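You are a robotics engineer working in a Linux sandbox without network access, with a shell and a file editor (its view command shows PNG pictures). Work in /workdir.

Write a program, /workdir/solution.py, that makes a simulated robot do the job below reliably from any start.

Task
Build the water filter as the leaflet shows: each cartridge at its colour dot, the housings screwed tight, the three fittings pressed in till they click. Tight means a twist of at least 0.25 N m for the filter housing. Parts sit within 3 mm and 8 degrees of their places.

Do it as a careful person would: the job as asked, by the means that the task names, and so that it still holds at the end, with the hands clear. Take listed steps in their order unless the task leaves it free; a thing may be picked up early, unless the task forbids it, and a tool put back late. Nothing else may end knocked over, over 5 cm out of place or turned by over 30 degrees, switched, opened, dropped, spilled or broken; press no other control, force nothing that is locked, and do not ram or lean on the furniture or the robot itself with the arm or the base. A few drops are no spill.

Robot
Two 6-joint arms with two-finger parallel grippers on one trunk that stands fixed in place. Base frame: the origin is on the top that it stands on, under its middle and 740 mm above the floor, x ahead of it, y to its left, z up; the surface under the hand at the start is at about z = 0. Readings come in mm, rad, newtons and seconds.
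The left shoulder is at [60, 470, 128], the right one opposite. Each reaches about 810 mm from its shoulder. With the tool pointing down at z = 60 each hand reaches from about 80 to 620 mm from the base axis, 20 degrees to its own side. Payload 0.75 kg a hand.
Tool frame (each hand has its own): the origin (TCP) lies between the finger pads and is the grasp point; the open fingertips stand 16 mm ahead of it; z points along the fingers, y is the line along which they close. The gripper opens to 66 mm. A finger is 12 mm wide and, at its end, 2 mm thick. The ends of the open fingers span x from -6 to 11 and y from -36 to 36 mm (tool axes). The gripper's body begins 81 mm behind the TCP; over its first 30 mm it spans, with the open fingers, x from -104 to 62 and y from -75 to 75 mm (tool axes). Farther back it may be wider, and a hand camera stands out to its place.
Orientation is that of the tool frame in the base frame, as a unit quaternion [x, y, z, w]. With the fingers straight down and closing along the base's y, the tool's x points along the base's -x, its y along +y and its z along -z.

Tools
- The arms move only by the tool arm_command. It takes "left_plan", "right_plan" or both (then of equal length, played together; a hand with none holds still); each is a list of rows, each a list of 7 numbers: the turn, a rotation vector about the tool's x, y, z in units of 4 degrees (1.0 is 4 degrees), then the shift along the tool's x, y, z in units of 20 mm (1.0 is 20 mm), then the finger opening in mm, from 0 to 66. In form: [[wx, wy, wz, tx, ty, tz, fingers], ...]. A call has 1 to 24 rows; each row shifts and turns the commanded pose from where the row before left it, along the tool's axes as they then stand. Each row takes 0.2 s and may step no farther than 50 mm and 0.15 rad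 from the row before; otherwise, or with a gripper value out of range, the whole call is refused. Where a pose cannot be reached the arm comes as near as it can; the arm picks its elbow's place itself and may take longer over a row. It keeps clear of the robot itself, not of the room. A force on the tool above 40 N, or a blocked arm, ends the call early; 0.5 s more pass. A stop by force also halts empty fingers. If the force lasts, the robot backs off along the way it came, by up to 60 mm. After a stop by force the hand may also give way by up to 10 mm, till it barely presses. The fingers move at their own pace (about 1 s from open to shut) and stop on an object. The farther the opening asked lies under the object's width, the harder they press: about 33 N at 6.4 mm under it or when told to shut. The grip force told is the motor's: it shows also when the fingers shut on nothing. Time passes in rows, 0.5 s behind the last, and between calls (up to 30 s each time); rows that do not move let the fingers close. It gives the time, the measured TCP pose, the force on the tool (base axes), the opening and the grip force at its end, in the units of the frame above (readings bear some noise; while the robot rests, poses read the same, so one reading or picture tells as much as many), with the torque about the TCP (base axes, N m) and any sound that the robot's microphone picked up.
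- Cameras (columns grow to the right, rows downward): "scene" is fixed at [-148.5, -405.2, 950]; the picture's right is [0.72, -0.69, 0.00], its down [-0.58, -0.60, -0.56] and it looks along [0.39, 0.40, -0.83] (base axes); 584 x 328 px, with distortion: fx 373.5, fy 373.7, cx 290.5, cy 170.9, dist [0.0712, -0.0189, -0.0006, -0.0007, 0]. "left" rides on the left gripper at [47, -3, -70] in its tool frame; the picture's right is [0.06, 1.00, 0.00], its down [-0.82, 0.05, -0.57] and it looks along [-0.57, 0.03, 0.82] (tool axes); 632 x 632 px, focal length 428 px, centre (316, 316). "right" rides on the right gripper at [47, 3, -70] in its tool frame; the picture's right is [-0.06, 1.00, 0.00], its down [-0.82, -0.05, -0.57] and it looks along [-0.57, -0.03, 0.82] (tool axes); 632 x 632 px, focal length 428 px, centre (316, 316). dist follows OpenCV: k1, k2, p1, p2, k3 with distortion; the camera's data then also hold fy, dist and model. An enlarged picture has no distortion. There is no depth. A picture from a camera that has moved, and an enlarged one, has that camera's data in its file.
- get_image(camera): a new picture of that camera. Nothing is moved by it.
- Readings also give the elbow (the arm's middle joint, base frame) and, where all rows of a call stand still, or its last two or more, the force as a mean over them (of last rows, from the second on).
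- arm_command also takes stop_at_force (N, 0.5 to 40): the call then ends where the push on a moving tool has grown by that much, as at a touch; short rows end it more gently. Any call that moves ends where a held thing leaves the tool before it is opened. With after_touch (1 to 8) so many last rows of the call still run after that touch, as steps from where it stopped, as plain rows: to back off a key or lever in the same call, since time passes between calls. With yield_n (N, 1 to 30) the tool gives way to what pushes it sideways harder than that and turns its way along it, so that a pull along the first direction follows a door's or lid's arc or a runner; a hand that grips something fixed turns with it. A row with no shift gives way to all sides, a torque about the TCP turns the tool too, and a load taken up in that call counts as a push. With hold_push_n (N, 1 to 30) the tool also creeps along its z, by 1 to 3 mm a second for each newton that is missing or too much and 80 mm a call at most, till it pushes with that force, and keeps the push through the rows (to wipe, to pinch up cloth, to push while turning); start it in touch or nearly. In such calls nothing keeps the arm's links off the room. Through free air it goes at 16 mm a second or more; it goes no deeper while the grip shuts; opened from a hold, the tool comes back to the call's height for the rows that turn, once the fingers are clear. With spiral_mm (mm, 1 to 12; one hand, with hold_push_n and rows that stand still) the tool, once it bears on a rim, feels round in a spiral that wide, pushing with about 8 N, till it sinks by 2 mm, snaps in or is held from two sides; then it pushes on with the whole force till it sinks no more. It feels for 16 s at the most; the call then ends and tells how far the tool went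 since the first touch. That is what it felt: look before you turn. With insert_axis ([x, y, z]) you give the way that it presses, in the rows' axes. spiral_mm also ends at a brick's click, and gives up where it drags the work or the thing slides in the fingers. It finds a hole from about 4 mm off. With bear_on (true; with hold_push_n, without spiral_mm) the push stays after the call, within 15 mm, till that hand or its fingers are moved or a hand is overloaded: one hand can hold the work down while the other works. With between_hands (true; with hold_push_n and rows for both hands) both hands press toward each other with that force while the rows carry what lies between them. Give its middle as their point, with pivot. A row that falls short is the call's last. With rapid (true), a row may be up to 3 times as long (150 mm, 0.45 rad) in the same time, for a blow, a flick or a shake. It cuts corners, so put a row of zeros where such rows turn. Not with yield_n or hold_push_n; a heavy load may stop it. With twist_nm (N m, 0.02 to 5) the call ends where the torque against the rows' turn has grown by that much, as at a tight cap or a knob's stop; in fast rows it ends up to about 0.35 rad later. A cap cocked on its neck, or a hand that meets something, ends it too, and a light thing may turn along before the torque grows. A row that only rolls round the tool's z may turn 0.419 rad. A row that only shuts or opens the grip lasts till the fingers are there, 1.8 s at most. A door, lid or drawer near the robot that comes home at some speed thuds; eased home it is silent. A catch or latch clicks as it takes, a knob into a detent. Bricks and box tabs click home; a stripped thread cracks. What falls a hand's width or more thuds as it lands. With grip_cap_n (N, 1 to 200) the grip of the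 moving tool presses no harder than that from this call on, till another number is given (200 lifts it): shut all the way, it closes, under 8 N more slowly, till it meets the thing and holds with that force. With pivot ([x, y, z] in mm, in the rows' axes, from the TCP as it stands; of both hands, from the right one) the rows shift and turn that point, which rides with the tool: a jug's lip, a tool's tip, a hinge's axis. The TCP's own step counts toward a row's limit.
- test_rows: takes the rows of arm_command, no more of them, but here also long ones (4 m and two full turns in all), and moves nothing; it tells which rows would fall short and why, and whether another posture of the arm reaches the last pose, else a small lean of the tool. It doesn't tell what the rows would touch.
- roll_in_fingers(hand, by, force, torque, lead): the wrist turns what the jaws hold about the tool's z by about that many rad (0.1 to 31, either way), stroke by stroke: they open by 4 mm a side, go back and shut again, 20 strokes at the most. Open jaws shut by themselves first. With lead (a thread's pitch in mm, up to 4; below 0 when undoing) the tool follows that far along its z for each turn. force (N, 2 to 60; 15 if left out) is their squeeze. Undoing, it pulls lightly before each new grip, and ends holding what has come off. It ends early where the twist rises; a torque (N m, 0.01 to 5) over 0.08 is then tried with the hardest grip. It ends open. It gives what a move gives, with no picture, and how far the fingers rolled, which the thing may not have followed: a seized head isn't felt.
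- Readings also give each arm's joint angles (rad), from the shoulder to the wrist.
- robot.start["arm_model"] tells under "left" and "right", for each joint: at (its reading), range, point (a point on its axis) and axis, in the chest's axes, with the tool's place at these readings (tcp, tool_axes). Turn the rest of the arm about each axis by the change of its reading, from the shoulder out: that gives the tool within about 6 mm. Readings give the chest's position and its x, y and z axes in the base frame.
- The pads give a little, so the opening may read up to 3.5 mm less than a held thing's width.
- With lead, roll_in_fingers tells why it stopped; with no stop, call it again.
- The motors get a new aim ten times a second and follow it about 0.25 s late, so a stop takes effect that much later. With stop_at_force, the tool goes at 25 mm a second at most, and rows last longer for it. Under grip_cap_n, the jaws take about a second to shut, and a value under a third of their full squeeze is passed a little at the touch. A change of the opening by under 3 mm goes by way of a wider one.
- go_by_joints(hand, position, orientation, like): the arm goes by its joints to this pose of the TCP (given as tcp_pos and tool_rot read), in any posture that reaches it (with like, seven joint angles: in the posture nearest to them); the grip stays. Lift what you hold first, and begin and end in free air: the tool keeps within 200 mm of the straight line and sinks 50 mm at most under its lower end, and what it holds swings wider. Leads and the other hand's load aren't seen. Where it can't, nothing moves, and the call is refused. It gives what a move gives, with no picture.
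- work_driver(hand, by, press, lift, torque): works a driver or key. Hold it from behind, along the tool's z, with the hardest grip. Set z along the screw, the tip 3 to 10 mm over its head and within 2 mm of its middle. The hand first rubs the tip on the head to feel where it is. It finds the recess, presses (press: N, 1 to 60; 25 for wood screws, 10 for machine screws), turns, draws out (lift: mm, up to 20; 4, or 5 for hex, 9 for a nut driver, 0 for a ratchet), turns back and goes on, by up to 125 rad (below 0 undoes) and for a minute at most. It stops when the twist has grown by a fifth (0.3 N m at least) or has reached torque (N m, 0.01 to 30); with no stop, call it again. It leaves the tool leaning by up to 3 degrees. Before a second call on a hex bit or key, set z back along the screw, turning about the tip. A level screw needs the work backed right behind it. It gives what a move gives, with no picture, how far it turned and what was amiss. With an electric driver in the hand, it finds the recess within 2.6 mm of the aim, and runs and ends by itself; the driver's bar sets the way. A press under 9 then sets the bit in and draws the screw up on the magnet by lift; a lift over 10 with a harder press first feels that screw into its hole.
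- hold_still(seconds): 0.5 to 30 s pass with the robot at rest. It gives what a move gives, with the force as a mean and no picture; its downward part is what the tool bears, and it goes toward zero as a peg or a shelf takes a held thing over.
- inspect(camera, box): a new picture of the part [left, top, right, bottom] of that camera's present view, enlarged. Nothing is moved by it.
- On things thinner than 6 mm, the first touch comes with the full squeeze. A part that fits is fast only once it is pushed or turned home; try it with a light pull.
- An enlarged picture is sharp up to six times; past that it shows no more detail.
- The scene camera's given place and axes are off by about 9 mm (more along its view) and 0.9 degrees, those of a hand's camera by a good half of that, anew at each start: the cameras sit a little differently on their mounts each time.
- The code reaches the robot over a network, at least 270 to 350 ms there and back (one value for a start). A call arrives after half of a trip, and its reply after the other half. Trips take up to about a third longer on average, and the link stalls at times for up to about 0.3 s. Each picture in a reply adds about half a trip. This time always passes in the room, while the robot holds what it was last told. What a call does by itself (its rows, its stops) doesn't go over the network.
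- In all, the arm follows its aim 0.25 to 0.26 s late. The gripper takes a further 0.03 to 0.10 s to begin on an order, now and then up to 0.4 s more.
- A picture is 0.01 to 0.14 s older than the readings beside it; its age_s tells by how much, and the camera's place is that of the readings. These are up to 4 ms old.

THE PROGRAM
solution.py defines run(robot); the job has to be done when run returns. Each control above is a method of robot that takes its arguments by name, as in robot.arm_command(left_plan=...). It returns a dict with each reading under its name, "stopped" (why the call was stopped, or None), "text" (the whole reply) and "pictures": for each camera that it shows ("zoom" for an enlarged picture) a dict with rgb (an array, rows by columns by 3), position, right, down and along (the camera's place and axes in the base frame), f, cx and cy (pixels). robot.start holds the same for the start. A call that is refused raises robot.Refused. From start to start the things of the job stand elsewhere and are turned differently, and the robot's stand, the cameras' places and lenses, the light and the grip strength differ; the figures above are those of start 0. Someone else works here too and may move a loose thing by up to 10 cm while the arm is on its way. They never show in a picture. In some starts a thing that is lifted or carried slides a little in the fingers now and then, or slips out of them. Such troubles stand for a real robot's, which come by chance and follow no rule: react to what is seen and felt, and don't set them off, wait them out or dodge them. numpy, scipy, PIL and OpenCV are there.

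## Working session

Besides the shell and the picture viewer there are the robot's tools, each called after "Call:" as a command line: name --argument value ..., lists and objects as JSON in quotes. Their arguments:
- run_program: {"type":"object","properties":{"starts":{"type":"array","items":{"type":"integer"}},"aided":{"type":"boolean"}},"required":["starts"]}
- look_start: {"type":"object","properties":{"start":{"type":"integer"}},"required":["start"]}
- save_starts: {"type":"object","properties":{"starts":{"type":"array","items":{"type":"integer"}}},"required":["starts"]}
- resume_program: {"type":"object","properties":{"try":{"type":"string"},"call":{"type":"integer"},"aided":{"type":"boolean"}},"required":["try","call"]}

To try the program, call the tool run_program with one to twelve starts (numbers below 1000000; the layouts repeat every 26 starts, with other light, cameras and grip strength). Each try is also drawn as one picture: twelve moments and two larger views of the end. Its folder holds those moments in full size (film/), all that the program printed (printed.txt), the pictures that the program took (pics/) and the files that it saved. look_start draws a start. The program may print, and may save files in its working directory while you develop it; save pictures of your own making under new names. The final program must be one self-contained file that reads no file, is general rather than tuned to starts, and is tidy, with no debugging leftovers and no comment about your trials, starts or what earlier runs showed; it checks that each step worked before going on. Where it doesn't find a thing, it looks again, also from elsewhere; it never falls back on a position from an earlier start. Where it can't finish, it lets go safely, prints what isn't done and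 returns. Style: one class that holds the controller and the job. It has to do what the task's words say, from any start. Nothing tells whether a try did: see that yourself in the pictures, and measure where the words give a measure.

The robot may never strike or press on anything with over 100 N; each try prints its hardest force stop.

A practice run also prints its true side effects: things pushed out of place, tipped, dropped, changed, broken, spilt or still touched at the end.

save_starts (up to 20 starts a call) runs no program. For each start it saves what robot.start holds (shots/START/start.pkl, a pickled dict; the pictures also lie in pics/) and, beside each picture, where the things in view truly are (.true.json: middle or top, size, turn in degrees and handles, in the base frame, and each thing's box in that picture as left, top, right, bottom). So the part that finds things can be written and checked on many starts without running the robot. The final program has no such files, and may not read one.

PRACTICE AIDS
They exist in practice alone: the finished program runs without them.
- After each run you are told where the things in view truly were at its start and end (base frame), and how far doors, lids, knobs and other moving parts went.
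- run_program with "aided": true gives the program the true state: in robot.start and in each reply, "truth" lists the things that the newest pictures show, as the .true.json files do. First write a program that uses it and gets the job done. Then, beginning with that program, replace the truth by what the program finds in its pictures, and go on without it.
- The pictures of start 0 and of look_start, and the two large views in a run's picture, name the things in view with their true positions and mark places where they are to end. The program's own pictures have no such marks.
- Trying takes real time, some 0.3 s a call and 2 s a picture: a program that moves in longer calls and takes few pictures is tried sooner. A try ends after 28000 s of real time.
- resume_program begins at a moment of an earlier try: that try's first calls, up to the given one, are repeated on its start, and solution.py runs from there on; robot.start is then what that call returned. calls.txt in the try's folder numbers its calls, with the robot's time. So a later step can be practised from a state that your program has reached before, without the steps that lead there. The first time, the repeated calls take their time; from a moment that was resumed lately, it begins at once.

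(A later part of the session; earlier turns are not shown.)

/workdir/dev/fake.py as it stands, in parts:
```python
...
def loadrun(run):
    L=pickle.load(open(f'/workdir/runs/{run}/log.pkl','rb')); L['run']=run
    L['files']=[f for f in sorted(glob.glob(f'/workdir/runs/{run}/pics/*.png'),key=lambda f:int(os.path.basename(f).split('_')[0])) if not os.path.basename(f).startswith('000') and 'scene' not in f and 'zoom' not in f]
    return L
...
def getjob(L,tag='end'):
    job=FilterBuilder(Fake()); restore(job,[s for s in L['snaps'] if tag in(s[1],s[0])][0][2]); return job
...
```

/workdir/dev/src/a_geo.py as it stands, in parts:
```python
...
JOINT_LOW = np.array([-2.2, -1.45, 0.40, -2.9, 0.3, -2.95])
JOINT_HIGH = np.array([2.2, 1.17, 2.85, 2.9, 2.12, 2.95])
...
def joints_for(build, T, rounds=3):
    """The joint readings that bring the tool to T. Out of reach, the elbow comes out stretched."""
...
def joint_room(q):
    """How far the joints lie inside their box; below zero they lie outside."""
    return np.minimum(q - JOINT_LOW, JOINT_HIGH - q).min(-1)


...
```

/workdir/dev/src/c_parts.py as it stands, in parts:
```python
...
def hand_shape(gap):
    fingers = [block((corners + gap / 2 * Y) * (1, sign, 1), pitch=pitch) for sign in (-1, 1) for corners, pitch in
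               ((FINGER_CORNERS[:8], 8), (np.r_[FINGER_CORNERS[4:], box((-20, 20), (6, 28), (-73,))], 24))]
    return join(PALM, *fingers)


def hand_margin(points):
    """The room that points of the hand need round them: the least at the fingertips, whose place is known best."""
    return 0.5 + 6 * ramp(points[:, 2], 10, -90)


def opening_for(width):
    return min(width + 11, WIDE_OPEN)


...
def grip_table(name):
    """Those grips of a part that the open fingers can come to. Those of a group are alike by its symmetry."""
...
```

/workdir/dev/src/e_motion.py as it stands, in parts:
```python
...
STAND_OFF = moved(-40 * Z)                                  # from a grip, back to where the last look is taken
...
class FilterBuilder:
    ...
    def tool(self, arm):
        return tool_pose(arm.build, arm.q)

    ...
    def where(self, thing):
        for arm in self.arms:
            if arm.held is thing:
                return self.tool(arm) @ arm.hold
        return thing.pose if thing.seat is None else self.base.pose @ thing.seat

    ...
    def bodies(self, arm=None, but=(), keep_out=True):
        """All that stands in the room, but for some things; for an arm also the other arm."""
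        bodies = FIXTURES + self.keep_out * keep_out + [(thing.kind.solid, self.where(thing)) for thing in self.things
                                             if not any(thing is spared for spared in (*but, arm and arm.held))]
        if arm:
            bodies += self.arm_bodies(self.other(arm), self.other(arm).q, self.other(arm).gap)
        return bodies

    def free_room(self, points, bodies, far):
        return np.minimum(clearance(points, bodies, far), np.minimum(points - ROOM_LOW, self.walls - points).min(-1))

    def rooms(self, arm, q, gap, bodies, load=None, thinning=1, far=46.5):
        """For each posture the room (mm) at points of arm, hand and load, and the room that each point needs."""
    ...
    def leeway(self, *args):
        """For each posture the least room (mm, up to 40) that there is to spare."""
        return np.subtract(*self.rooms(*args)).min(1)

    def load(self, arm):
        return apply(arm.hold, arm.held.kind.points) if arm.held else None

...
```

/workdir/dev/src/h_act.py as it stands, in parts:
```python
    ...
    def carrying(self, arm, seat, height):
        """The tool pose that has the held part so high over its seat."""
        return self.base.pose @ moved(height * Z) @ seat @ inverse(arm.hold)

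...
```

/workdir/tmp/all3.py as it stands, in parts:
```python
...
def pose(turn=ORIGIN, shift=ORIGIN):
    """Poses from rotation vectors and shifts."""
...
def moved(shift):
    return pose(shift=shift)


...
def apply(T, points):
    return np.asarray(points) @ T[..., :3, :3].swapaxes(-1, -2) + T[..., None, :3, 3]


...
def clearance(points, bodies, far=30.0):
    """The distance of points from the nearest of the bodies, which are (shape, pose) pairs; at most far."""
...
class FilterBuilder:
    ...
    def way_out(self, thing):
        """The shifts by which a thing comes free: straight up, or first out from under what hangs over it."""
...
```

```bash
cd /workdir/dev; cat src/f_look.py
```

```text
    # ---- looking

    def look(self, arm):
        """A view from the arm's camera. The camera's place in it is also the finest reading of the arm's pose."""
        picture = self.robot.get_image(camera=arm.name)["pictures"][arm.name]
        turn = Rotation.from_matrix(np.transpose([picture[key] for key in ("right", "down", "along")])).as_rotvec()
        reading = pose(turn, picture["position"]) @ inverse(arm.drawn.mount)
        arm.q, arm.picture = joints_for(arm.drawn, reading, 1), picture
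        arm.trim = 0.8 * arm.trim + 0.2 * (reading - arm.reading)[:3, 3]
        arm.view = make_view(picture, self.tool(arm), arm.build.mount, arm.gap)
        return arm.view

    def viewpoints(self, arm, targets, distances, slant, count=600):
        """Random postures from which the camera has one of the targets just above the fingertips."""
        tilt, swing, roll = RANDOM.random((3, count)) ** [[0.5], [1], [1]] * [[slant], [2 * np.pi], [2 * np.pi]]
        cameras = (moved(RANDOM.choice(np.atleast_2d(targets), count)) @ spin(Z, swing) @ spin(X, np.pi - tilt) @ spin(Z, roll)
                   @ moved(-np.outer(RANDOM.uniform(*distances, count), Z)) @ spin(X, -0.27))
        q = joints_for(arm.build, cameras @ inverse(arm.build.mount), 2)
        return q[joint_room(q) > 0.1]

    def only_clear(self, arm, postures, berth=20.0):
        return postures[self.leeway(arm, postures, arm.gap, self.bodies(arm), self.load(arm), 3) > berth]

    def tour(self, arm, postures):
        """Views from the postures, the nearest first."""
        postures = list(postures)
        while postures:
            self.travel(arm, postures.pop(norm((np.array(postures) - arm.q) * JOINT_REACH, axis=1).argmin()))
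            yield self.look(arm)

    def sight_fingers(self, arm, pictures):
        views = [make_view(picture, np.eye(4), arm.build.mount, None) for picture in pictures]
        fit = max((fit_pose(views, finger_outline(WIDE_OPEN), np.eye(4), arm.build.mount, BUILD_SPREAD[7] * share)
                   for share in (1, 1, 0.3)), key=lambda fit: fit.quality)
        return make_sighting(arm.name, None, views[0], fit, (0.002, 0.1))

    def sight_base(self, arm, view):
        """The base's fit in a view from an arm that is not yet calibrated, or None."""
        guesses = likely_poses([view], BASE.shape, False, BASE.rests[0], np.array([50, -300]), np.array([600, 300]), 2)
        fits = [fit_pose([view], BASE.shape, T @ spin(Z, half), T, (0.04, 0.04, 0.04, 6, 6, 12))
                for T in guesses for half in (0, np.pi)]
        fits = [fit for fit in fits if fit.quality > 0.6 and fit.count > 300]
        return max(fits, key=lambda fit: fit.quality + colour_score([view], BASE.shape, fit.pose) / 2, default=None)

    def calibrate(self):
        """Learns the true build of both arms and where their cameras sit, from many views of the base."""
        sightings, base = {}, None
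        for arm in self.arms:
            self.park(arm)
        for arm, wanted in ((self.left, 8), (self.right, 9), (self.left, 9)):
            self.park(self.other(arm))
            pictures, strays = [], 0
            while len(used := [s.q for s in sightings.values() if s.hand == arm.name and s.q is not None]) < wanted:
                if len(pictures) > 2 * wanted or strays > 2:
                    raise Setback("the base is not to be seen at rest")
                if base is None or not used:
                    choice = self.viewpoints(arm, (290, 0, 0) if base is None else base[:3, 3], (400, 480), 0.5, 3000)
                else:
                    choice = self.viewpoints(arm, apply(base, NECKS) / 2 + base[:3, 3] / 2, (220, 420), 0.75, 4000)
                choice = self.only_clear(arm, choice[:400], 38 if len(used) < 3 else 20)
                novelty = norm((choice[:, None] - np.array(used + [arm.q])) * (4, 3, 2, 1.5, 1.5, 0.6), axis=-1).min(1)
                self.travel(arm, choice[np.argmax(novelty * bool(pictures) - norm((choice - arm.q) * JOINT_REACH, axis=1) / 400)])
                view = self.look(arm)
                pictures.append(arm.picture)
                if len(used) in (0, 5):
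                    sightings[arm.name] = self.sight_fingers(arm, pictures[-6:])
                    view = make_view(arm.picture, self.tool(arm), inverse(sightings[arm.name].pose), arm.gap)
                fit = self.sight_base(arm, view)
                if fit and base is None:
                    base = levelled(fit.pose)
                if fit and (abs(twist(inverse(base) @ fit.pose)) > np.repeat((0.35, 110 if len(used) < 4 else 20), 3)).any():
                    strays += 1
                elif fit:
                    sightings[len(sightings)] = make_sighting(arm.name, arm.q, view, fit, (0.0005, 0.15))
                    builds, base, misses = calibrate(list(sightings.values()), base)
                    self.left.build, self.right.build = builds.values()
        if np.sort(misses)[-3] > 8 or misses[-1] > 8:
            raise Setback("the views of the base do not agree")
        self.base = self.note(BASE, base)

    def note(self, kind, T):
        self.things.append(Record(kind=kind, pose=T, seat=None, fast=False, fallen=False, handled=False, not_at=[]))
        return self.things[-1]

    def survey(self, arm, count=7):
        """Views from above that together cover the arm's side of the table, most of it twice."""
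        self.park(self.other(arm))
        spots = np.array(box(range(-40, 721, 40), -arm.build.side * np.arange(-20, 621, 40), (0, 100)), float)
        spots = spots[clearance(spots, FIXTURES) > 0]
        choice = self.only_clear(arm, self.viewpoints(arm, spots[spots[:, 2] == 0], (400, 470), 0.3, 1000))
        cameras = tool_pose(arm.build, choice) @ arm.build.mount
        covers = pixel(arm.view.free, project(arm.view, apply(inverse(cameras), spots)))
        covers &= angle_between(cameras[:, None, :3, 3] - spots, Z) < 0.65
        wanted, chosen = np.ones(len(spots)), []
        for _ in range(count):
            chosen.append(np.argmax(covers @ wanted))
            wanted[covers[chosen[-1]]] *= 0.25
            covers[chosen[-1]] = False
        return list(self.tour(arm, choice[chosen]))


    def past_others(self, views, thing):
        """Tells the views what may hide a thing from them, and where they show things that are known already."""
        hands = [(hand_shape(round(arm.gap)), self.tool(arm)) for arm in self.arms]
        for view in views:
            fresh = [hand for arm, hand in zip(self.arms, hands[::-1]) if arm.view is view]
            view.hidden_by, vacant = self.bodies(but=[thing], keep_out=False) + fresh, view.free.astype(np.uint8)
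            for other in self.things:
                if other is not thing and other.kind.name not in ("base", "board", "bar", "spout"):
                    blot_out(vacant, view, apply(self.where(other), other.kind.points))
            view.vacant = vacant > 0
        return views

    def can_rest(self, thing, T, slack):
        """Whether a thing at T would lie on something, and not inside it by more than the share slack."""
        if thing.kind.name not in PARTS:
            return True
        middle = place(T, thing.kind.shape.middle * Z)
        points = np.r_[[middle, middle + 10 * Z], apply(T, thing.kind.points)]
        room = np.minimum(clearance(points, self.bodies(but=[thing], keep_out=False)), points[:, 2])
        return room[0] > -3 and room[1] > -6 and room.min() < 7 and (room < -5).mean() < slack

    def discover(self, views, thing, low, high, least=LEAST_MERIT):
        """Searches the views for a thing between the corners low and high. Says whether it was found."""
        kind, views = thing.kind, self.past_others(views, thing)
        low = np.maximum(low, self.table[0])
        high = np.maximum(np.minimum(high, self.table[1]), low + 30)
        taken = [self.where(other) for other in self.things if other.kind is kind and other is not thing] + thing.not_at

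        def possible(T, slack):
            return self.can_rest(thing, T, slack) and all(
                norm(place(T - other, kind.shape.middle)) > 0.8 * min(np.ptp(kind.points[:, :2], axis=0)) for other in taken)

        guesses = [T for cue, rest in itertools.product(kind.cues, kind.rests)
                   for T in likely_poses(views, cue, kind.is_round, rest, low, high, 7 * len(kind.cues)) if possible(T, 0.3)]
        guesses.sort(key=lambda T: -promise(views, kind, T))
        fits = [fit_resting(views, kind, T, askew=thing.fallen) for T in guesses[:6]]
        merits = [fit.merit * shown(views, kind, fit.pose) * possible(fit.pose, 0.18) for fit in fits]
        say('discover', kind.name, [(round(merits[k], 2), place(fits[k].pose, kind.shape.middle).round()) for k in np.argsort(merits)[::-1][:3]])
        if max(merits, default=0) > least:
            thing.pose = fits[np.argmax(merits)].pose
        return max(merits, default=0) > least

    def take_stock(self):
        """Finds the walls and everything on the table."""
        kinds = [LEAFLET, BOARD, BOARD, HOUSING, HOUSING, HOUSING, *CARTRIDGES.values(), SEAL, SEAL, SEAL, ELBOW, SPOUT, STOPPER]
        self.things = [self.base]
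        missing, views = [self.note(kind, NOWHERE) for kind in kinds], []
        for _ in range(3):
            views += self.survey(self.left) + self.survey(self.right)
            self.table = np.array([(-60, table_edge(views, 1, -520, -700)),
                                   (table_edge(views, 0, 670, 800), table_edge(views, 1, 560, 720))])
            missing = [thing for thing in missing if not self.discover(views, thing, *self.table)]
            if all(thing.kind is STOPPER or thing.kind is ELBOW for thing in missing):
                break
        self.walls[:2], self.keep_out = self.table[1], []
        boards = [levelled(thing.pose) for thing in self.things if thing.kind is BOARD and thing.pose is not NOWHERE]
        for seal in [thing for thing in self.things if thing.kind is SEAL]:
            for board in boards:
                spot = (inverse(board) @ seal.pose)[:3, 3] * (1, 1, 0)
                if (abs(spot) < BOARD.shape.high).all():
                    seal.pose = self.note(BAR, board @ moved(spot)).pose @ SEAL.rests[0]

    def views_of(self, arm, thing, count, distances, slant=0.7):
        """Views of where a thing is thought to be, from different sides."""
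        points = apply(self.where(thing), RANDOM.permutation(thing.kind.points)[:12])
        choice = self.only_clear(arm, self.viewpoints(arm, points.mean(0), distances, slant, 3000)[:250])
        eyes = (tool_pose(arm.build, choice) @ arm.build.mount)[:, :3, 3]
        rays = np.linspace(points, eyes[:, None], 40)[3:-4]
        worth = 3 * (clearance(rays, self.bodies(arm, [thing], False), 5.0) > 3).all(0).mean(1)
        worth = worth - norm((choice - arm.q) * JOINT_REACH, axis=1) / 1500 - norm(eyes - points.mean(0), axis=1) / 300
        chosen = []
        for _ in range(min(count, len(choice))):
            chosen.append(np.argmax(worth))
            worth -= 1.5 * ramp(angle_between(eyes - points.mean(0), eyes[chosen[-1]] - points.mean(0)), 0.7, 0)
            worth -= norm((choice - choice[chosen[-1]]) * JOINT_REACH, axis=1) / 1000
        if not chosen and distances[1] < 500:
            return self.views_of(arm, thing, count, np.add(distances, 80), slant + 0.15)
        if not chosen:
            raise Setback(f"there is no place to look at the {thing.kind.name} from")
        return self.past_others(list(self.tour(arm, choice[chosen])), thing)

    def nearer(self, thing):
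        """The arm on a thing's side of the table; the other is parked."""
        arm = self.left if self.where(thing)[1, 3] > 0 else self.right
        self.park(self.other(arm))
        return arm

    def neighbours(self, thing, within):
        """The other loose parts that lie within some distance of a thing, the nearest first."""
        others = [other for other in self.things if other.kind.name in PARTS and other is not thing
                  and other.seat is None and other.pose is not NOWHERE and not self.holder(other)]
        rooms = [clearance(apply(thing.pose, thing.kind.points), [(other.kind.solid, other.pose)], within).min()
                 for other in others]
        return [others[k] for k in np.argsort(rooms) if rooms[k] < within]

    def confirm(self, thing):
        """Looks closely at where a loose thing is thought to be, and at its neighbours. Says whether it is there."""
        views, spot = self.views_of(self.nearer(thing), thing, 2, (160, 260)), place(thing.pose, thing.kind.shape.middle)[:2]
        for other in self.neighbours(thing, 40.0):
            fit = fit_resting(self.past_others(views, other), other.kind, other.pose, askew=True)
            if fit.merit * shown(views, other.kind, fit.pose) > 1.5 * LEAST_MERIT:
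                other.pose = fit.pose
        fit = fit_resting(self.past_others(views, thing), thing.kind, thing.pose, askew=True)
        if fit.merit < 1.5 * LEAST_MERIT and self.discover(views, thing, spot - 60, spot + 60, LEAST_MERIT / 2):
            fit = max(fit, fit_resting(views, thing.kind, thing.pose, askew=True), key=lambda fit: fit.merit)
        thing.pose = fit.pose
        return fit.merit * shown(views, thing.kind, fit.pose) > 1.25 * LEAST_MERIT

    def track_down(self, thing, views, low, high):
        """Looks closely at the likeliest places of a thing in some views, one by one. Says whether it was found."""
        for _ in range(3):
            if not self.discover(views, thing, low, high, LEAST_MERIT / 2):
                break
            guess = thing.pose
            if self.confirm(thing):
                return True
            thing.not_at.append(guess)
        return False

    def locate(self, thing):
        """Finds a loose thing: where it was, else round there, else anywhere on the table."""
        if thing.pose is not NOWHERE:
            if self.confirm(thing):
                return
            views, spot = self.views_of(self.nearer(thing), thing, 3, (340, 450), 0.5), thing.pose[:2, 3]
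            if self.track_down(thing, views, spot - 200, spot + 200):
                return
            thing.not_at = []
        thing.fallen = True
        if not self.track_down(thing, self.survey(self.left) + self.survey(self.right), *self.table):
            thing.pose, thing.not_at = NOWHERE, []
            raise Setback(f"the {thing.kind.name} is nowhere to be seen")

    def see_hold(self, arm, views):
        """Finds how the held part sits in the fingers. Says whether it showed well."""
        tool, views = self.tool(arm), self.past_others(views, arm.held)
        best, least = None, 0.42
        for wider in (1, 2.5, 4, 4):
            spread = np.multiply((0.04, 0.1, 0.04, 2.5, 0.4 if views[0] is arm.view else 2, 2.5), wider)
            fit = fit_thing(views, arm.held.kind, tool @ arm.hold, tool @ moved(10 * Z), spread)
            best, least = fit if fit.match > least else best, max(least, fit.match + 0.05, 0.5)
            if wider > 1 and least > 0.63:
                break
        if best:
            say('hold', twist(inverse(tool) @ best.pose @ inverse(arm.hold)) * [57, 57, 57, 1, 1, 1])
            arm.hold = inverse(tool) @ best.pose
        return bool(best)

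    def see_base(self, views, spot):
        """Finds the base anew round one of its spots. Says whether it was there; None if too little of it is in view."""
        guess, views = levelled(self.base.pose), self.past_others(views, self.base)
        for wider, least in ((1, 20), (3, 90)):
            fit = fit_thing(views, BASE, guess, guess @ moved(spot), (0.003, 0.003, 0.02 * wider, 3 * wider, 3 * wider, 1))
            if fit.count < least:
                return None if fit.count < 50 else False
            if fit.match > 0.45:
                say('base', place(fit.pose, spot) - place(self.base.pose, spot))
                self.base.pose = fit.pose if fit.count > 35 else self.base.pose
                return True
        return False

    def find_base(self, spot, arm):
        """Finds the base with an arm's camera: where it was, else round there."""
        for distances in ((220, 340), (340, 460), (340, 460)):
            views = self.views_of(arm, self.base, 2, distances)
            if self.see_base(views, spot):
                return
            fits = [fit for view in views if (fit := self.sight_base(arm, view))]
            if fits:
                self.base.pose = max(fits, key=lambda fit: fit.quality).pose
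        raise Setback("the base is nowhere to be seen")

    def read_dots(self):
        """The colours of the dots at the three necks."""
        votes = np.zeros((len(NECKS), len(COLOURS)))
        for _ in range(4):
            arm = self.nearer(self.base)
            self.find_base(ORIGIN, arm)
            for k, neck in enumerate(NECKS):
                points = apply(self.base.pose, neck + DOT + box((-2, 0, 2), (-2, 0, 2), (0,)))
                seen = in_sight(arm.view, points)
                colours = pixel(arm.view.image, project(arm.view, apply(inverse(arm.view.camera), points)))
                votes[k] += [(tint_match(colours, colour) * seen).mean() for colour in COLOURS]
            say('dots', votes.round(1).tolist())
            *_, second, best = sorted((votes[range(3), order].sum(), order) for order in itertools.permutations(range(3)))
            if best[0] > second[0] + 0.7:
                return [COLOURS[k] for k in best[1]]
        raise Setback("the colour dots cannot be read")

    def examine(self, thing, seat):
        """Looks from two sides at a part that has been put in. Gives its twist from the seat; None if it isn't there."""
        views = self.views_of(self.nearer(thing), thing, 2, (150, 260), 0.9)
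        if not self.see_base(views, seat[:3, 3]):
            self.find_base(seat[:3, 3], self.nearer(thing))
        T = self.where(thing)
        fits = [fit_thing(self.past_others(views, thing), thing.kind, T, T, (lean, lean, 0.001 if thing.kind.is_round else 0.1, 1.5, 1.5, rise))
                for lean, rise in ((0.02, 1.5), (0.1, 6))]
        fit = fits[1] if fits[1].match > fits[0].match + 0.05 else fits[0]
        say('examined', thing.kind.name, twist(inverse(self.base.pose @ seat) @ fit.pose) * [57, 57, 57, 1, 1, 1], fit.match, fit.merit)
        return twist(inverse(self.base.pose @ seat) @ fit.pose) if fit.match > 0.4 else None
```

```bash
cd /workdir/dev; cat > u1.py <<'E'
from fake import *
L=loadrun('030_start45'); job=getjob(L,748)
a=job.right
print([ (x.name, x.held and x.held.kind.name, x.q, x.gap, job.tool(x)[:3,3]) for x in job.arms])
b,l=job.bodies(a),job.load(a)
print('leeway now',job.leeway(a,a.q,a.gap,b,l,2))
seat=job.steps[0][1]; print(a.hold, a.width)
th=a.held
for s in seat@th.kind.symmetries:
    q=joints_for(a.build,job.carrying(a,s,th.kind.rims[0]+20)); print(q,joint_room(q),job.leeway(a,q,a.gap,b,l,2))
    r,n=job.rooms(a,q,a.gap,b,l,2); k=np.argsort((r-n)[0])[:5]; print(k,(r-n)[0][k], r.shape, len(hand_shape(round(a.gap)).skin[::2]))
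r,n=job.rooms(a,a.q,a.gap,b,l,2); k=np.argsort((r-n)[0])[:5]; print(k,(r-n)[0][k])
print(JOINT_LOW,JOINT_HIGH)
E
python u1.py; cat src/a_geo.py | sed -n 1,221p
```

```text
[('left', None, array([ 0.1 , -0.3 ,  1.34,  0.  ,  1.75, -0.01]), 28.4, array([357.02, 437.42, 397.69])), ('right', 'elbow', array([ 0.67,  0.13,  1.99,  1.56,  1.12, -0.29]), 12.7, array([301.01, -66.94, 222.89]))]
leeway now [40.]
[[ 0.61  0.71  0.35  4.92]
 [ 0.5  -0.   -0.87 27.71]
 [-0.61  0.71 -0.35 35.75]
 [ 0.    0.    0.    1.  ]] 14
[ 1.46  0.86  1.08 -1.43  1.03 -0.13] 0.30770168921183905 [6.4]
[271 209 265 279 124] [ 6.4   8.18  8.61  9.8  10.16] (1, 833) 287
[ 0 65 66 67 68] [40. 40. 40. 40. 40.]
[-2.2  -1.45  0.4  -2.9   0.3  -2.95] [2.2  1.17 2.85 2.9  2.12 2.95]
"""Builds the water filter with two arms and their hand cameras.

The arms first calibrate themselves on pictures of the filter's base and survey the table. Each part is then found
by fitting its outline to pictures, picked up, passed from hand to hand where reach or attitude ask for it, put in
its place, screwed or pressed home, and checked. Lengths are in mm, angles in rad, and poses are 4 x 4 matrices.
"""
import contextlib
import functools
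import heapq
import itertools
from types import SimpleNamespace as Record

import cv2
import numpy as np
from scipy.spatial import ConvexHull
from scipy.spatial.transform import Rotation

# ---------------------------------------------------------------------------------------------------------- poses

X, Y, Z = np.eye(3)
ORIGIN = np.zeros(3)
norm = np.linalg.norm


def unit(v):
    return v / np.maximum(norm(v, axis=-1, keepdims=True), 1e-12)


def ramp(x, zero, one):
    return np.clip((x - zero) / (one - zero), 0, 1)


def round_angles(count):
    return np.arange(count) * 2 * np.pi / count


def pose(turn=ORIGIN, shift=ORIGIN):
    """Poses from rotation vectors and shifts."""
    turn, shift = np.broadcast_arrays(np.asarray(turn, float), np.asarray(shift, float))
    angle = norm(turn, axis=-1)[..., None, None]
    K = np.zeros(turn.shape[:-1] + (4, 4))
    K[..., [2, 0, 1], [1, 2, 0]] = unit(turn)
    K = K - K.swapaxes(-1, -2)
    T = np.eye(4) + np.sin(angle) * K + (1 - np.cos(angle)) * (K @ K)
    T[..., :3, 3] = shift
    return T


def spin(axis, angle):
    return pose(np.multiply.outer(angle, axis))


def moved(shift):
    return pose(shift=shift)


def frame(y, z, origin=ORIGIN):
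    """Poses from their y and z axes."""
    columns = np.stack(np.broadcast_arrays(np.cross(y, z), y, z, origin), -1)
    return np.concatenate([columns, np.broadcast_to([0, 0, 0, 1.0], columns.shape[:-2] + (1, 4))], -2)


def inverse(T):
    return np.linalg.inv(T)


def apply(T, points):
    return np.asarray(points) @ T[..., :3, :3].swapaxes(-1, -2) + T[..., None, :3, 3]


def place(T, point):
    return T[..., :3, :3] @ np.asarray(point, float) + T[..., :3, 3]


def twist(T):
    """Rotation vectors and shifts of poses, six numbers each."""
    return np.concatenate([Rotation.from_matrix(T[..., :3, :3]).as_rotvec(), T[..., :3, 3]], -1)


def untwist(v):
    return pose(v[..., :3], v[..., 3:])


def adjoint(T):
    """Carries a small twist from the frame T into its parent."""
    R = T[:3, :3]
    return np.block([[R, np.zeros((3, 3))], [np.cross(T[:3, 3], R.T).T, R]])


def levelled(T):
    """The pose set flat on the table."""
    return pose(np.arctan2(T[1, 0], T[0, 0]) * Z, T[:3, 3] * (1, 1, 0))


def paced(rows):
    """The shares of a way that are done after each row, with a soft start and end; at full pace it takes rows."""
    count = int(rows + min(2 * np.sqrt(rows), 2)) + 1
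    speed = np.minimum(np.minimum(np.arange(count), np.arange(count)[::-1]) + 1, 3)
    return np.cumsum(speed) / speed.sum()


def angle_between(a, b):
    return np.arccos(np.clip((unit(a) * unit(b)).sum(-1), -1, 1))


# ----------------------------------------------------------------------------------------------------------- arms

SIDE = {"left": -1.0, "right": 1.0}
MOUNT = {"left": pose((-0.4905, -0.4616, 1.4583), (47.0, -2.75, -70.5)),
         "right": pose((-0.4691, -0.4984, 1.5747), (47.0, 2.75, -70.5))}
LINKS = np.array([(0, 0, 0), (0, 0, 0), (59.55, 0, 300), (0, 0, 200), (0, 0, 100), (0, 0, 70), (0, 0, 129.8)])
MASSES = (0.8, 0.79, 0.32, 0.41, 0.115, 0.75)
MASS_CENTRES = ((0, 0, 0), (20, 0, 206), (0, 0, 106), (0, 0, 51), (0, 0, 47), (-10, 0, 40))
# The joints keep to a box that leaves out the stretched elbow and the straight wrist.
JOINT_LOW = np.array([-2.2, -1.45, 0.40, -2.9, 0.3, -2.95])
JOINT_HIGH = np.array([2.2, 1.17, 2.85, 2.9, 2.12, 2.95])
SAG = np.array([0, 2.4, 2.4, 12, 12, 0]) * 1e-3             # rad per N m of the arm's own weight
PLAY = np.array([6, 11, 7, 2.5, 2, 5]) * 1e-3               # rad by which friction holds a joint behind its aim
STIFFNESS = np.array([150.0, 250, 225, 60, 106, 40])        # N m per rad
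# How far the frames of the six joints, the tool and the camera may lie from the drawing: turns, then shifts.
BUILD_SPREAD = np.array([[0.007, 0.007, 0.016, 5, 5, 4], [0.0015, 0.015, 0.0015, 0.5, 0.5, 0.5],
                         [0.0015, 0.015, 0.0015, 0.5, 0.5, 0.5], [0.0015, 0.0015, 0.05, 0.5, 0.5, 0.5],
                         [0.0015, 0.05, 0.0015, 0.5, 0.5, 0.5], [0.0015, 0.0015, 0.05, 0.5, 0.5, 0.5],
                         [0.003, 0.003, 0.001, 0.5, 0.5, 0.2], [0.012, 0.012, 0.012, 5, 5, 9]])


def make_build(hand, errors=0 * BUILD_SPREAD):
    """The geometry of one arm with the given errors in its frames."""
    side = SIDE[hand]
    shoulder = np.array([60, -470 * side, 128])
    axes = np.array([side * Z, Y, Y, side * Z, Y, side * Z])
    links = moved(LINKS)
    links[0] = moved(shoulder)
    return Record(side=side, shoulder=shoulder, axes=axes, links=links @ untwist(errors[:7]), errors=errors,
                  offsets=(errors[:6, :3] * axes).sum(1), mount=MOUNT[hand] @ untwist(errors[7]))


def chain(build, q):
    """The frames of the six links and of the tool."""
    frames = [np.eye(4)]
    for j in range(6):
        frames.append(frames[-1] @ build.links[j] @ spin(build.axes[j], q[..., j]))
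    return frames[1:] + [frames[-1] @ build.links[6]]


def tool_pose(build, q):
    return chain(build, q)[-1]


def joints_for(build, T, rounds=3):
    """The joint readings that bring the tool to T. Out of reach, the elbow comes out stretched."""
    upper, bend, fore = norm(LINKS[2]), np.arctan2(LINKS[2, 0], LINKS[2, 2]), LINKS[3:5, 2].sum()
    aim, side = T, build.side
    for remaining in range(rounds, 0, -1):
        x, y, z = np.moveaxis(place(aim, -LINKS[5:].sum(0)) - build.shoulder, -1, 0)
        elbow = np.arccos(np.clip((x * x + y * y + z * z - upper ** 2 - fore ** 2) / (2 * upper * fore), -1, 1))
        lift = np.arctan2(np.hypot(x, y), z) - np.arctan2(fore * np.sin(elbow), upper + fore * np.cos(elbow))
        swing = np.arctan2(y, x)
        M = spin(Y, -lift - elbow) @ spin(Z, -swing) @ aim
        q = np.stack([side * swing, lift - bend, elbow + bend, side * np.arctan2(M[..., 1, 2], M[..., 0, 2]),
                      np.arccos(np.clip(M[..., 2, 2], -1, 1)), side * np.arctan2(M[..., 2, 1], -M[..., 2, 0])], -1)
        q = q - build.offsets
        if remaining > 1:
            aim = np.where(elbow[..., None, None] > 0, T @ inverse(tool_pose(build, q)) @ aim, aim)
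    return q


def joint_room(q):
    """How far the joints lie inside their box; below zero they lie outside."""
    return np.minimum(q - JOINT_LOW, JOINT_HIGH - q).min(-1)


def joint_torques(build, frames, point, force, upto=6):
    """Torques (N m) that a force at a point puts on the first joints."""
    return np.stack([(np.cross(point - F[..., :3, 3], force) * (F[..., :3, :3] @ axis)).sum(-1) * (j < upto) / 1000
                     for j, (F, axis) in enumerate(zip(frames, build.axes))], -1)


def sag(build, q):
    """How far the joints sink from their aims under the arm's weight."""
    frames = chain(build, q)
    return SAG * sum(joint_torques(build, frames, place(frames[k], MASS_CENTRES[k]), -9.81 * MASSES[k] * Z, k + 1)
                     for k in range(1, 6))


def bearing(build, q, force):
    """How far the joints' aims must lie from q for the tool to bear down with a force."""
    frames = chain(build, q)
    return joint_torques(build, frames, frames[-1][..., :3, 3], -force * Z) / STIFFNESS


def calibrate(sightings, base):
    """Both arms' builds and the base's pose that best explain sightings of the base and of the fingers.

    A sighting has the hand, its joint readings (None for the fingers), the thing's pose in the camera's frame and
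    the weights of a twist in the thing's frame. Also gives each sighting's miss in standard deviations.
    """
    spread = np.r_[BUILD_SPREAD.ravel(), BUILD_SPREAD.ravel(), 1e-5, 1e-5, 1, 300, 300, 1e-3]
    state, misses = np.zeros(len(spread)), np.zeros(len(sightings))
    for round_ in range(7):
        values = (state * spread).reshape(-1, 6)
        builds = {hand: make_build(hand, values[8 * k:8 * k + 8]) for k, hand in enumerate(SIDE)}
        placed = base @ untwist(values[-1])
        normal, pull = np.eye(len(state)), -state
        for i, sighting in enumerate(sightings):
            build, first = builds[sighting.hand], 8 * list(SIDE).index(sighting.hand)
            J, frames, thing = np.zeros((6, len(values), 6)), {7: build.mount}, np.eye(4)
            if sighting.q is not None:
                frames = dict(enumerate(np.array([np.eye(4)] + chain(build, sighting.q)) @ [*build.links, build.mount]))
                J[:, -1], thing = -np.eye(6), placed
            for k, F in frames.items():
                J[:, first + k] = adjoint(inverse(thing) @ F)
            J = sighting.weights @ J.reshape(6, -1) * spread
            miss = sighting.weights @ twist(inverse(thing) @ frames[7] @ sighting.pose)
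            misses[i] = norm(miss)
            trust = 1 / (1 + misses[i] ** 2 / 25) if round_ > 1 else 1
            normal, pull = normal + trust * J.T @ J, pull - trust * J.T @ miss
        state = state + np.linalg.solve(normal, pull)
    return builds, placed, misses
```

```bash
cd /workdir/dev; cat src/c_parts.py
```

```text
# ---------------------------------------------------------------------------------------------- the hand, the room

WIDE_OPEN = 66.0
PAD_MIDDLE = 2.8    # the tool's x at the middle of the fingertips
FINGER_CORNERS = np.array(box((-1.6, 8.3), (0, 2), (16,)) + box((-15.5, 16), (3.5, 19), (-20,))
                          + box((-22, 24), (5, 27), (-35,)) + box((-27, 28), (6.5, 29), (-50,)), float)
FINGER_EDGES = np.array([[(15.3, 17.8, -20), (8.3, 2, 16)], [(8.3, 0, 16), (-1.55, 0, 16)],
                         [(-1.55, 0, 16), (-24, 6.2, -45)]])
PALM = join(block(box((-24, 24), (-75, 75), (-99, -73))), block(box((-112, 20), (-22, 22), (-135, -92))),
            block(box((15, 62), (-12, 12), (-98, -68))))
TRUNK = join(lathe([(-20, 48), (70, 48), (80, 40), (500, 40)]), block(box((-300, -30), (-90, 90), (-20, 700)), pitch=500))
FIXTURES = [(TRUNK, np.eye(4))] + [
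    (lathe([(0, 108), (20, 108), (22, 75), (80, 72), (170, 62)]), moved((60, y, 0))) for y in (-470, 470)]
ROOM_LOW, ROOM_HIGH = np.array([-300, -800, 0]), np.array([680, 575, 750.0])    # till the walls have been seen
UPPER_ARM = np.array(box((-13, 85), (-50, 50), (312,)) + box((-13,), (-50, 50), (120, 220)), float)
UNSURVEYED = [(block(box((-200, 800), (-800, 800), (0, 180)), pitch=500), np.eye(4)),
              (block(box((470, 800), (-320, 320), (0, 280)), pitch=500), np.eye(4))]


@functools.cache
def hand_shape(gap):
    fingers = [block((corners + gap / 2 * Y) * (1, sign, 1), pitch=pitch) for sign in (-1, 1) for corners, pitch in
               ((FINGER_CORNERS[:8], 8), (np.r_[FINGER_CORNERS[4:], box((-20, 20), (6, 28), (-73,))], 24))]
    return join(PALM, *fingers)


def hand_margin(points):
    """The room that points of the hand need round them: the least at the fingertips, whose place is known best."""
    return 0.5 + 6 * ramp(points[:, 2], 10, -90)


def opening_for(width):
    return min(width + 11, WIDE_OPEN)


def finger_outline(gap):
    lines = [(line + gap / 2 * Y) * (1, sign, 1) for line in FINGER_EDGES for sign in (-1, 1)]
    return make_shape(edges=[(*p, *unit(b - a)) for a, b in lines for p in np.linspace(a, b, 20)[1:-1]], skin=[0] * 7)


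def limbs(frames):
    """Upper arm, forearm and wrist as (start, end, radius)."""
    shoulder, elbow, wrist, flange = (frames[k][..., None, :3, 3] for k in (1, 2, 4, 5))
    return [(shoulder, elbow, 40), (elbow, wrist, 32), (wrist, flange, 38)]


def limb_distance(points, start, end, radius):
    share = np.clip(((points - start) * (end - start)).sum(-1) / ((end - start) ** 2).sum(-1), 0, 1)
    return norm(points - start - share[..., None] * (end - start), axis=-1) - radius


# ----------------------------------------------------------------------------------------------------- the things
# A part's z runs along its axis from the end that goes into the base. Branch and hook point along -y, as on the
# leaflet, where they point to the side of the base that has the colour dots.

DECK, NECK_TOP, SPIGOT_TOP, PORT_TOP, BOARD_TOP, BAR_TOP = 28.0, 44.0, 52.0, 42.0, 20.0, 28.0
NECKS = [np.array([x, 0, DECK]) for x in (-85.0, 0.0, 85.0)]
DOT = np.array([0, -38.0, 0])
PORTS = {"elbow": np.array([-145, 0, DECK]), "stopper": np.array([145, -28, DECK]), "spout": np.array([145, 28, DECK])}
COLOURS = ("orange", "black", "green")
UPRIGHT, LYING, INVERTED = spin(Y, np.radians([0, 90, 180]))
SPINS = round_angles(24)
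THREAD_TOP, SEAL_TOP = 14.0, 5.0    # heights of a housing over the deck: set on, and screwed down
LEAD = 3 / (2 * np.pi)              # of the thread, in mm per rad


def base_shape():
    pieces = [block(box((-165, 165), (-50, 50), (0, 25)) + box((-164, 164), (-49, 49), (26.4,)), "white",
                    [rectangle(164, 49, 26.4)])]
    for neck in NECKS:
        pieces += [lathe([(0, 21.9), (15.4, 21.9)], bore=18.2, at=moved(neck), rims=[(0, 22), (15.4, 21.9), (15.9, 18.2)]),
                   lathe([(0, 6.5), (22, 6.5), (24, 4.5)], at=moved(neck), rims=[(22, 6.5), (24, 4.5)]),
                   lathe([(-1, 6.85), (0.15, 6.85)], at=moved(neck + DOT), rims=[(0.15, 6.85)])]
    for port, r, mouth, tint in zip(PORTS.values(), (9.85, 8.85, 10.85), (6.5, 5.5, 7.5), ("blue", "red", "any")):
        pieces.append(lathe([(0, r), (13.9, r)], tint, mouth, moved(port), [(0, r), (13.9, r), (13.9, mouth)]))
    return join(*pieces)


def leaflet_shape():
    front = [(-210, 37, 265), (-210, -96, 1), (210, -96, 1), (210, 37, 265)]
    back = [(-210, 37, 265), (-210, 95, 0), (210, 95, 0), (210, 37, 265)]
    return join(block(np.r_[front, front + 2 * Y], "white", [front + front[:1]], 30), block(np.r_[back, back + 2 * Y], pitch=99))


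def seal_shape():
    return lathe([(0.4, 27.5), (4.6, 27.5)], "black", 23, rims=list(itertools.product((0.4, 4.6), (23, 27.5))))


def cartridge_shape(tint):
    return join(lathe([(8.3, 16.9), (92, 16.9)], tint, 7), *(
        lathe([(0.5, 16.9), (8.3, 16.9)], bore=8.9, at=end, rims=[(0.5, 16.9), (1.8, 6.9)])
        for end in (np.eye(4), pose(np.pi * X, 100 * Z))), lathe([(99, 14), (99.55, 14)], tint, 11, rims=[]))


def housing_shape():
    clear_body = lathe([(16, 26), (98, 26)], bore=22.6, rims=[])
    return join(lathe([(0, 27), (15.8, 27)], bore=22.6, rims=[(0, 27), (15.8, 27), (15.8, 22.6)]),
                make_shape(skin=clear_body.skin),
                lathe([(98.2, 27), (102, 27), (104, 25)], "white", rims=[(98.2, 27), (102, 27)]),
                lathe([(104, 17), (118.4, 17), (120, 15.5)], "white"))


def stem_shape(radius, tint):
    return lathe([(0, radius - 1), (1.5, radius), (14, radius)], tint, rims=[(0, radius - 1)])


def elbow_shape():
    branch = pose(np.pi / 2 * X, 32 * Z)
    return join(stem_shape(5, "blue"), lathe([(14, 9), (39, 9), (42, 6)], "blue"),
                lathe([(7, 6.9), (26, 6.9)], "blue", at=branch, rims=[(26, 6.9)]))


def stopper_shape():
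    return join(stem_shape(4, "red"), lathe([(14, 9), (30, 9), (32, 7)], "red"))


def spout_shape(hook=True):
    bend = [np.array([0, 32 * np.cos(a) - 32, 129 + 32 * np.sin(a)]) for a in np.linspace(0, np.pi, 9)]
    course = [44 * Z, *bend, bend[-1] - 13.7 * Z] if hook else [44 * Z, 85 * Z]
    return join(stem_shape(6, "any"), lathe([(14, 13), (40, 13), (44, 9)], "grey"),
                *(lathe([(0, 4.85), (norm(b - a), 4.85)], "grey", at=frame(X, unit(b - a), a),
                        rims=[(norm(b - a), 4.85)] * (hook and b is course[-1])) for a, b in itertools.pairwise(course)))


def grips(centre, width, cost, axis=UPRIGHT, spins=SPINS, depth=9.0, lean=np.pi):
    """Ways to grip a rod at a point of its axis: the jaws spun round the axis, the hand leaning from it."""
    leans = [angle for angle in SPINS - np.pi if abs(angle) <= lean]
    tools = (moved(centre) @ axis @ spin(Z, spins) @ spin(Y, np.add(leans, np.pi))[:, None]
             @ moved((-PAD_MIDDLE, 0, -depth)))
    return [Record(tools=row, width=width, cost=cost) for row in tools]


def make_kind(name, shape, attitudes=(UPRIGHT,), levels=(0,), is_round=False, flips=(UPRIGHT,), solid=None, cue=None, grips=(),
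              rims=(), drop=0):
    """A kind of thing, with the poses in which it can rest over the origin; cue is a piece that may show alone.

    A part also has its grips, the heights over its seat at which it may catch on its way down (rims), and the one
    at which it may be let go (drop).
    """
    rests = []
    for attitude, level in itertools.product(attitudes, levels):
        middle, lowest = place(attitude, shape.middle), apply(attitude, shape.skin[:, :3])[:, 2].min()
        rests.append(moved((-middle[0], -middle[1], level - lowest)) @ attitude)
    return Record(name=name, shape=shape, solid=solid or shape, rests=rests, is_round=is_round,
                  cues=[shape, cue] if cue else [shape], flips=flips,
                  symmetries=np.concatenate([flip @ spin(Z, SPINS if is_round else SPINS[:1]) for flip in flips]),
                  points=shape.skin[::2 * (len(shape.skin) // 300) + 1, :3], grips=grips, rims=rims, drop=drop)


def blind_cost(kind, tool, width):
    """The cost of seating a part with a grip in which its lower end is hidden from the hand's camera."""
    camera, foot = tool @ MOUNT["left"], kind.points[kind.points[:, 2] < 18]
    local = apply(inverse(camera), foot)
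    rays = np.linspace(foot + 45 * unit(camera[:3, 3] - foot), camera[:3, 3], 40)[:-5]
    free = clearance(rays, [(kind.solid, UPRIGHT), (hand_shape(width), tool)], 3.0).min(0) > 1.5
    share = (free & (abs(local[:, :2]).max(1) < 0.7 * local[:, 2])).mean()
    return 6 * ramp(share, 0.2, 0) if kind.is_round else 3 * (1 - share) if share > 0.25 else np.inf


BASE = make_kind("base", base_shape(), solid=join(
    base_shape(), block(box((-165, 165), (-50, 50), (-50, DECK)), pitch=500),
    *(lathe([(-10, 9), (14, 9)], at=moved(port)) for port in PORTS.values())))
BOARD = make_kind("board", block(box((-134, 134), (-114, 114), (0, 19.5)), "board", [rectangle(134, 114, 19.5)]),
                  solid=block(box((-134, 134), (-114, 114), (-50, 19.5)), pitch=500))
BAR = make_kind("bar", block(box((-14, 14), (-40, 40), (BOARD_TOP, BAR_TOP))))
LEAFLET = make_kind("leaflet", leaflet_shape())
SEAL = make_kind("seal", seal_shape(), [UPRIGHT], (BAR_TOP, BOARD_TOP, 0), True, [UPRIGHT, pose(np.pi * X, 5 * Z)], rims=(16,), drop=7,
                 grips=grips(2.5 * Z, 55, 0, depth=11, lean=0.8) + grips(2.5 * Z, 55, 3, depth=14.6, lean=0.1))
CARTRIDGES = {tint: make_kind(tint + " cartridge", cartridge_shape(tint), [UPRIGHT, LYING], (2, BOARD_TOP), True,
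                              rims=(24,),
                              grips=grips(82 * Z, 34, 0) + grips(50 * Z, 34, 2) + grips(18 * Z, 34, 3))
              for tint in COLOURS}
HOUSING = make_kind("housing", housing_shape(), [UPRIGHT, LYING, INVERTED], (BOARD_TOP, 0), True,
                    solid=lathe([(0, 27), (104, 27), (104, 17), (120, 17)]), rims=(100, 16), drop=THREAD_TOP,
                    grips=grips(113 * Z, 34, 0) + grips(90 * Z, 54, 1) + grips(50 * Z, 54, 3) + grips(12 * Z, 54, 4))
ELBOW = make_kind("elbow", elbow_shape(), [LYING, inverse(LYING), UPRIGHT, INVERTED], (0, BOARD_TOP), rims=(14,),
                  grips=grips(33 * Z, 18, 0) + grips(19 * Z, 18, 1, depth=10.5) + grips(4.5 * Z, 10, 3, depth=12)
                  + grips((0, -19, 32), 14, 2, spin(X, np.pi / 2), depth=11))
STOPPER = make_kind("stopper", stopper_shape(), [UPRIGHT, LYING, INVERTED], (0, BOARD_TOP), True, rims=(14,),
                    grips=grips(23 * Z, 18, 0, depth=10.5) + grips(4.5 * Z, 8, 3, depth=12))
SPOUT = make_kind("spout", spout_shape(), [spin(Y, 1.635), spin(Y, -1.635), UPRIGHT], (0, 12), rims=(14,),
                  cue=spout_shape(hook=False),
                  grips=grips(28 * Z, 26, 0) + grips(62 * Z, 10, 1, depth=11) + grips(105 * Z, 10, 2, depth=12))


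@functools.cache
def grip_table(name):
    """Those grips of a part that the open fingers can come to. Those of a group are alike by its symmetry."""
    kind, rows, backs = PARTS[name], [], np.array([0, 6, 13, 21, 30, 45, 62, 80, 100])
    for group, row in enumerate(kind.grips):
        swept = apply(row.tools[:, None] @ moved(-np.outer(backs, Z)), hand_shape(min(row.width + 7, WIDE_OPEN)).skin[:, :3])
        room = clearance(swept, [(kind.solid, UPRIGHT)], 12.0).min(2) - 9 * ramp(backs, 30, 90)
        between = distance_to(hand_shape(row.width), apply(inverse(row.tools), kind.shape.skin[:, :3])).min(1)
        for tool in row.tools[(room.min(1) > 1) & (between > -0.5)]:
            entry = row.width, row.cost, blind_cost(kind, tool, row.width), group if kind.is_round else len(rows)
            rows += [(flip @ tool, *entry) for flip in kind.flips]
    return Record(**dict(zip(("tools", "widths", "costs", "blind_costs", "groups"), map(np.array, zip(*rows)))))


def partners(table, choice, tool, width):
    """Those of some grips in a table with which one hand can take a part from the other's grip."""
    choice = choice[table.tools[choice, :3, 2] @ tool[:3, 2] < 0.3]
    for back in (0, 12, 30):
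        for other_width in set(table.widths[choice]):
            some = choice[table.widths[choice] == other_width]
            seen = inverse(tool) @ table.tools[some]
            for T, shut, opened in ((seen, width, other_width), (inverse(seen), other_width, width)):
                hand = np.concatenate([hand_shape(gap).skin[k::3, :3] for k, gap in enumerate((opening_for(opened), opened)[:2 - bool(back)])])
                room = clearance(apply(T, hand - back * Z), [(hand_shape(shut), UPRIGHT)], 15.0)
                choice = np.setdiff1d(choice, some[(room < 1.5 + 1.5 * hand_margin(hand)).any(1)])
    return choice


PARTS = {kind.name: kind for kind in (SEAL, *CARTRIDGES.values(), HOUSING, ELBOW, STOPPER, SPOUT)}
```

```bash
cd /workdir/dev; cat > u2.py <<'E'
from fake import *
import sys
for run in sys.argv[1:]:
  L=loadrun(run)
  calls=[int(e.split(']')[0][1:]) for e in L['events'] if 'no way to grip' in e]
  for c in calls[:1]:
    job=getjob(L,c); name=[e for e in L['events'] if 'no way to grip' in e][0].split()[-1]
    for th in [t for t in job.things if t.kind.name==name and t.seat is None]:
        print(run,c,name,th.pose[:3,3],th.pose[:3,2],'walls',job.walls, 'way', job.way_out(th))
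        print([(t.kind.name,round(clearance(apply(th.pose,th.kind.points),[(t.kind.solid,job.where(t))],200.).min())) for t in job.things if t is not th and clearance(apply(th.pose,th.kind.points),[(t.kind.solid,job.where(t))],200.).min()<120])
        tb=grip_table(name)
        for arm in job.arms:
            tools=th.pose@tb.tools
            ways = [tools, tools @ moved(-14 * Z), tools @ STAND_OFF, moved(45*Z)@tools]
            q=joints_for(arm.build,np.array(ways),2); ins=joint_room(q).min(0)>0
            ok=np.zeros(len(tools),bool); ok2=ok.copy()
            for i in range(len(tools)):
                hand=hand_shape(round(opening_for(tb.widths[i]))).skin[:,:3]
                p=apply(tools[i],hand); ok[i]=(job.free_room(p,job.bodies(but=[th]),26.)>hand_margin(hand)).all(); ok2[i]=(p[:,2]>hand_margin(hand)).all()
            print(arm.name,len(tools),'reach',ins.sum(),'clear of table',ok2.sum(),'hand clear',ok.sum(),'both',(ins&ok).sum(), (ins&ok2).sum())
            if ok.any():
                k=np.flatnonzero(ok); k=k[np.argsort(-joint_room(q).min(0)[k])][:3]
                for i in k: print('  ',tb.widths[i],q[0,i],q[3,i],joint_room(q[:,i]))
E
python u2.py 030_start45 030_start48 030_start51
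```

```text
030_start45 704 elbow [ 604.61 -242.5     6.61] [ 0.47 -0.88 -0.  ] walls [739. 605. 750.] way [[ 0.  0. 45.]]
[('leaflet', 61), ('board', 86), ('spout', 83)]
left 1136 reach 0 clear of table 10 hand clear 2 both 0 0
   10 [ 0.95  1.29  0.19 -0.11  1.94 -0.18] [ 0.95  1.24  0.19 -0.11  1.98 -0.18] [-0.21 -0.21 -0.21 -0.21]
   14 [ 1.02  1.29  0.19 -0.33  1.66 -1.69] [ 1.02  1.24  0.19 -0.33  1.71 -1.7 ] [-0.21 -0.21 -0.21 -0.21]
right 1136 reach 296 clear of table 10 hand clear 2 both 0 3
   14 [ 0.34  0.7   1.24 -0.02  0.96  2.98] [ 0.34  0.65  1.18 -0.02  1.07  2.99] [-0.03 -0.03 -0.04 -0.04]
   10 [0.31 1.2  0.27 0.19 1.74 1.44] [0.31 1.15 0.2  0.2  1.84 1.47] [-0.13 -0.2  -0.2  -0.2 ]
030_start48 628 elbow [ 623.88 -414.4     5.02] [-0.78 -0.63  0.01] walls [736. 608. 750.] way [[ 0.  0. 45.]]
[('board', 77)]
left 1136 reach 0 clear of table 0 hand clear 0 both 0 0
right 1136 reach 314 clear of table 0 hand clear 0 both 0 0
030_start51 348 housing [577.35  -9.39  17.16] [-0.98  0.18  0.13] walls [751. 608. 750.] way [[ 0.  0. 45.]]
[('base', -12), ('leaflet', 0), ('orange cartridge', 67), ('black cartridge', 15), ('green cartridge', 50), ('seal', 4), ('seal', 39), ('seal', 57)]
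left 1464 reach 273 clear of table 161 hand clear 2 both 0 43
   54 [ 0.78  1.2   0.19  0.14  1.85 -2.44] [ 0.78  1.13  0.19  0.14  1.92 -2.44] [-0.21 -0.21 -0.21 -0.21]
   54 [ 0.85  1.21  0.19 -0.07  1.99 -2.44] [ 0.85  1.15  0.19 -0.07  2.06 -2.45] [-0.21 -0.21 -0.21 -0.21]
right 1464 reach 250 clear of table 161 hand clear 2 both 0 33
   54 [ 0.83  1.21  0.2   0.02  1.85 -2.13] [ 0.83  1.15  0.2   0.03  1.91 -2.13] [-0.2 -0.2 -0.2 -0.2]
   54 [ 0.79  1.21  0.2   0.17  1.64 -2.15] [ 0.79  1.14  0.2   0.17  1.71 -2.14] [-0.2 -0.2 -0.2 -0.2]
030_start51 348 housing [ 390.71 -274.46   19.66] [-0.  0.  1.] walls [751. 608. 750.] way [[ 0.  0. 45.]]
[('base', 92), ('leaflet', 114), ('board', 2), ('housing', 68)]
left 1464 reach 0 clear of table 648 hand clear 456 both 0 0
   54 [ 1.26  1.16  0.19 -0.42  1.53 -2.11] [ 1.26  1.1   0.19 -0.42  1.58 -2.13] [-0.21 -0.21 -0.21 -0.21]
   54 [1.09 1.15 0.19 0.25 1.36 2.72] [1.09 1.09 0.19 0.25 1.42 2.73] [-0.21 -0.21 -0.21 -0.21]
   54 [1.06 1.15 0.19 0.38 1.44 2.44] [1.06 1.09 0.19 0.37 1.5  2.46] [-0.21 -0.21 -0.21 -0.21]
right 1464 reach 635 clear of table 648 hand clear 456 both 339 473
   54 [ 0.69  0.08  1.87 -0.33  1.11  1.3 ] [ 0.69  0.03  1.77 -0.32  1.25  1.26] [0.81 0.86 0.88 0.87]
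   54 [ 0.83  0.2   1.93 -0.65  1.11  1.89] [ 0.83  0.13  1.86 -0.62  1.23  1.81] [0.81 0.85 0.89 0.89]
   34 [0.42 0.04 1.85 0.2  1.17 1.89] [0.43 0.   1.73 0.19 1.31 1.93] [0.87 0.91 0.83 0.81]
030_start51 348 housing [ 316.67 -370.42   20.17] [-0. -0.  1.] walls [751. 608. 750.] way [[ 0.  0. 45.]]
[('board', 1), ('housing', 68), ('spout', 74)]
left 1464 reach 0 clear of table 648 hand clear 475 both 0 0
   54 [ 1.38  1.17  0.19 -0.45  1.56 -1.99] [ 1.38  1.12  0.19 -0.45  1.61 -2.02] [-0.21 -0.21 -0.21 -0.21]
   54 [1.2  1.16 0.19 0.32 1.39 2.57] [1.2  1.11 0.19 0.32 1.44 2.58] [-0.21 -0.21 -0.21 -0.21]
   54 [1.17 1.17 0.19 0.43 1.48 2.3 ] [1.17 1.12 0.19 0.42 1.53 2.32] [-0.21 -0.21 -0.21 -0.21]
right 1464 reach 639 clear of table 648 hand clear 475 both 392 486
   54 [ 0.2  -0.15  2.15  0.2   1.25  1.14] [ 0.2  -0.2   2.04  0.19  1.41  1.18] [0.7  0.74 0.73 0.71]
   34 [ 0.41 -0.24  2.13 -0.07  1.26 -2.22] [ 0.41 -0.28  2.   -0.07  1.42 -2.22] [0.72 0.73 0.72 0.7 ]
   34 [ 0.41 -0.24  2.12 -0.07  1.26 -1.96] [ 0.41 -0.28  2.   -0.07  1.42 -1.96] [0.73 0.76 0.72 0.7 ]
```

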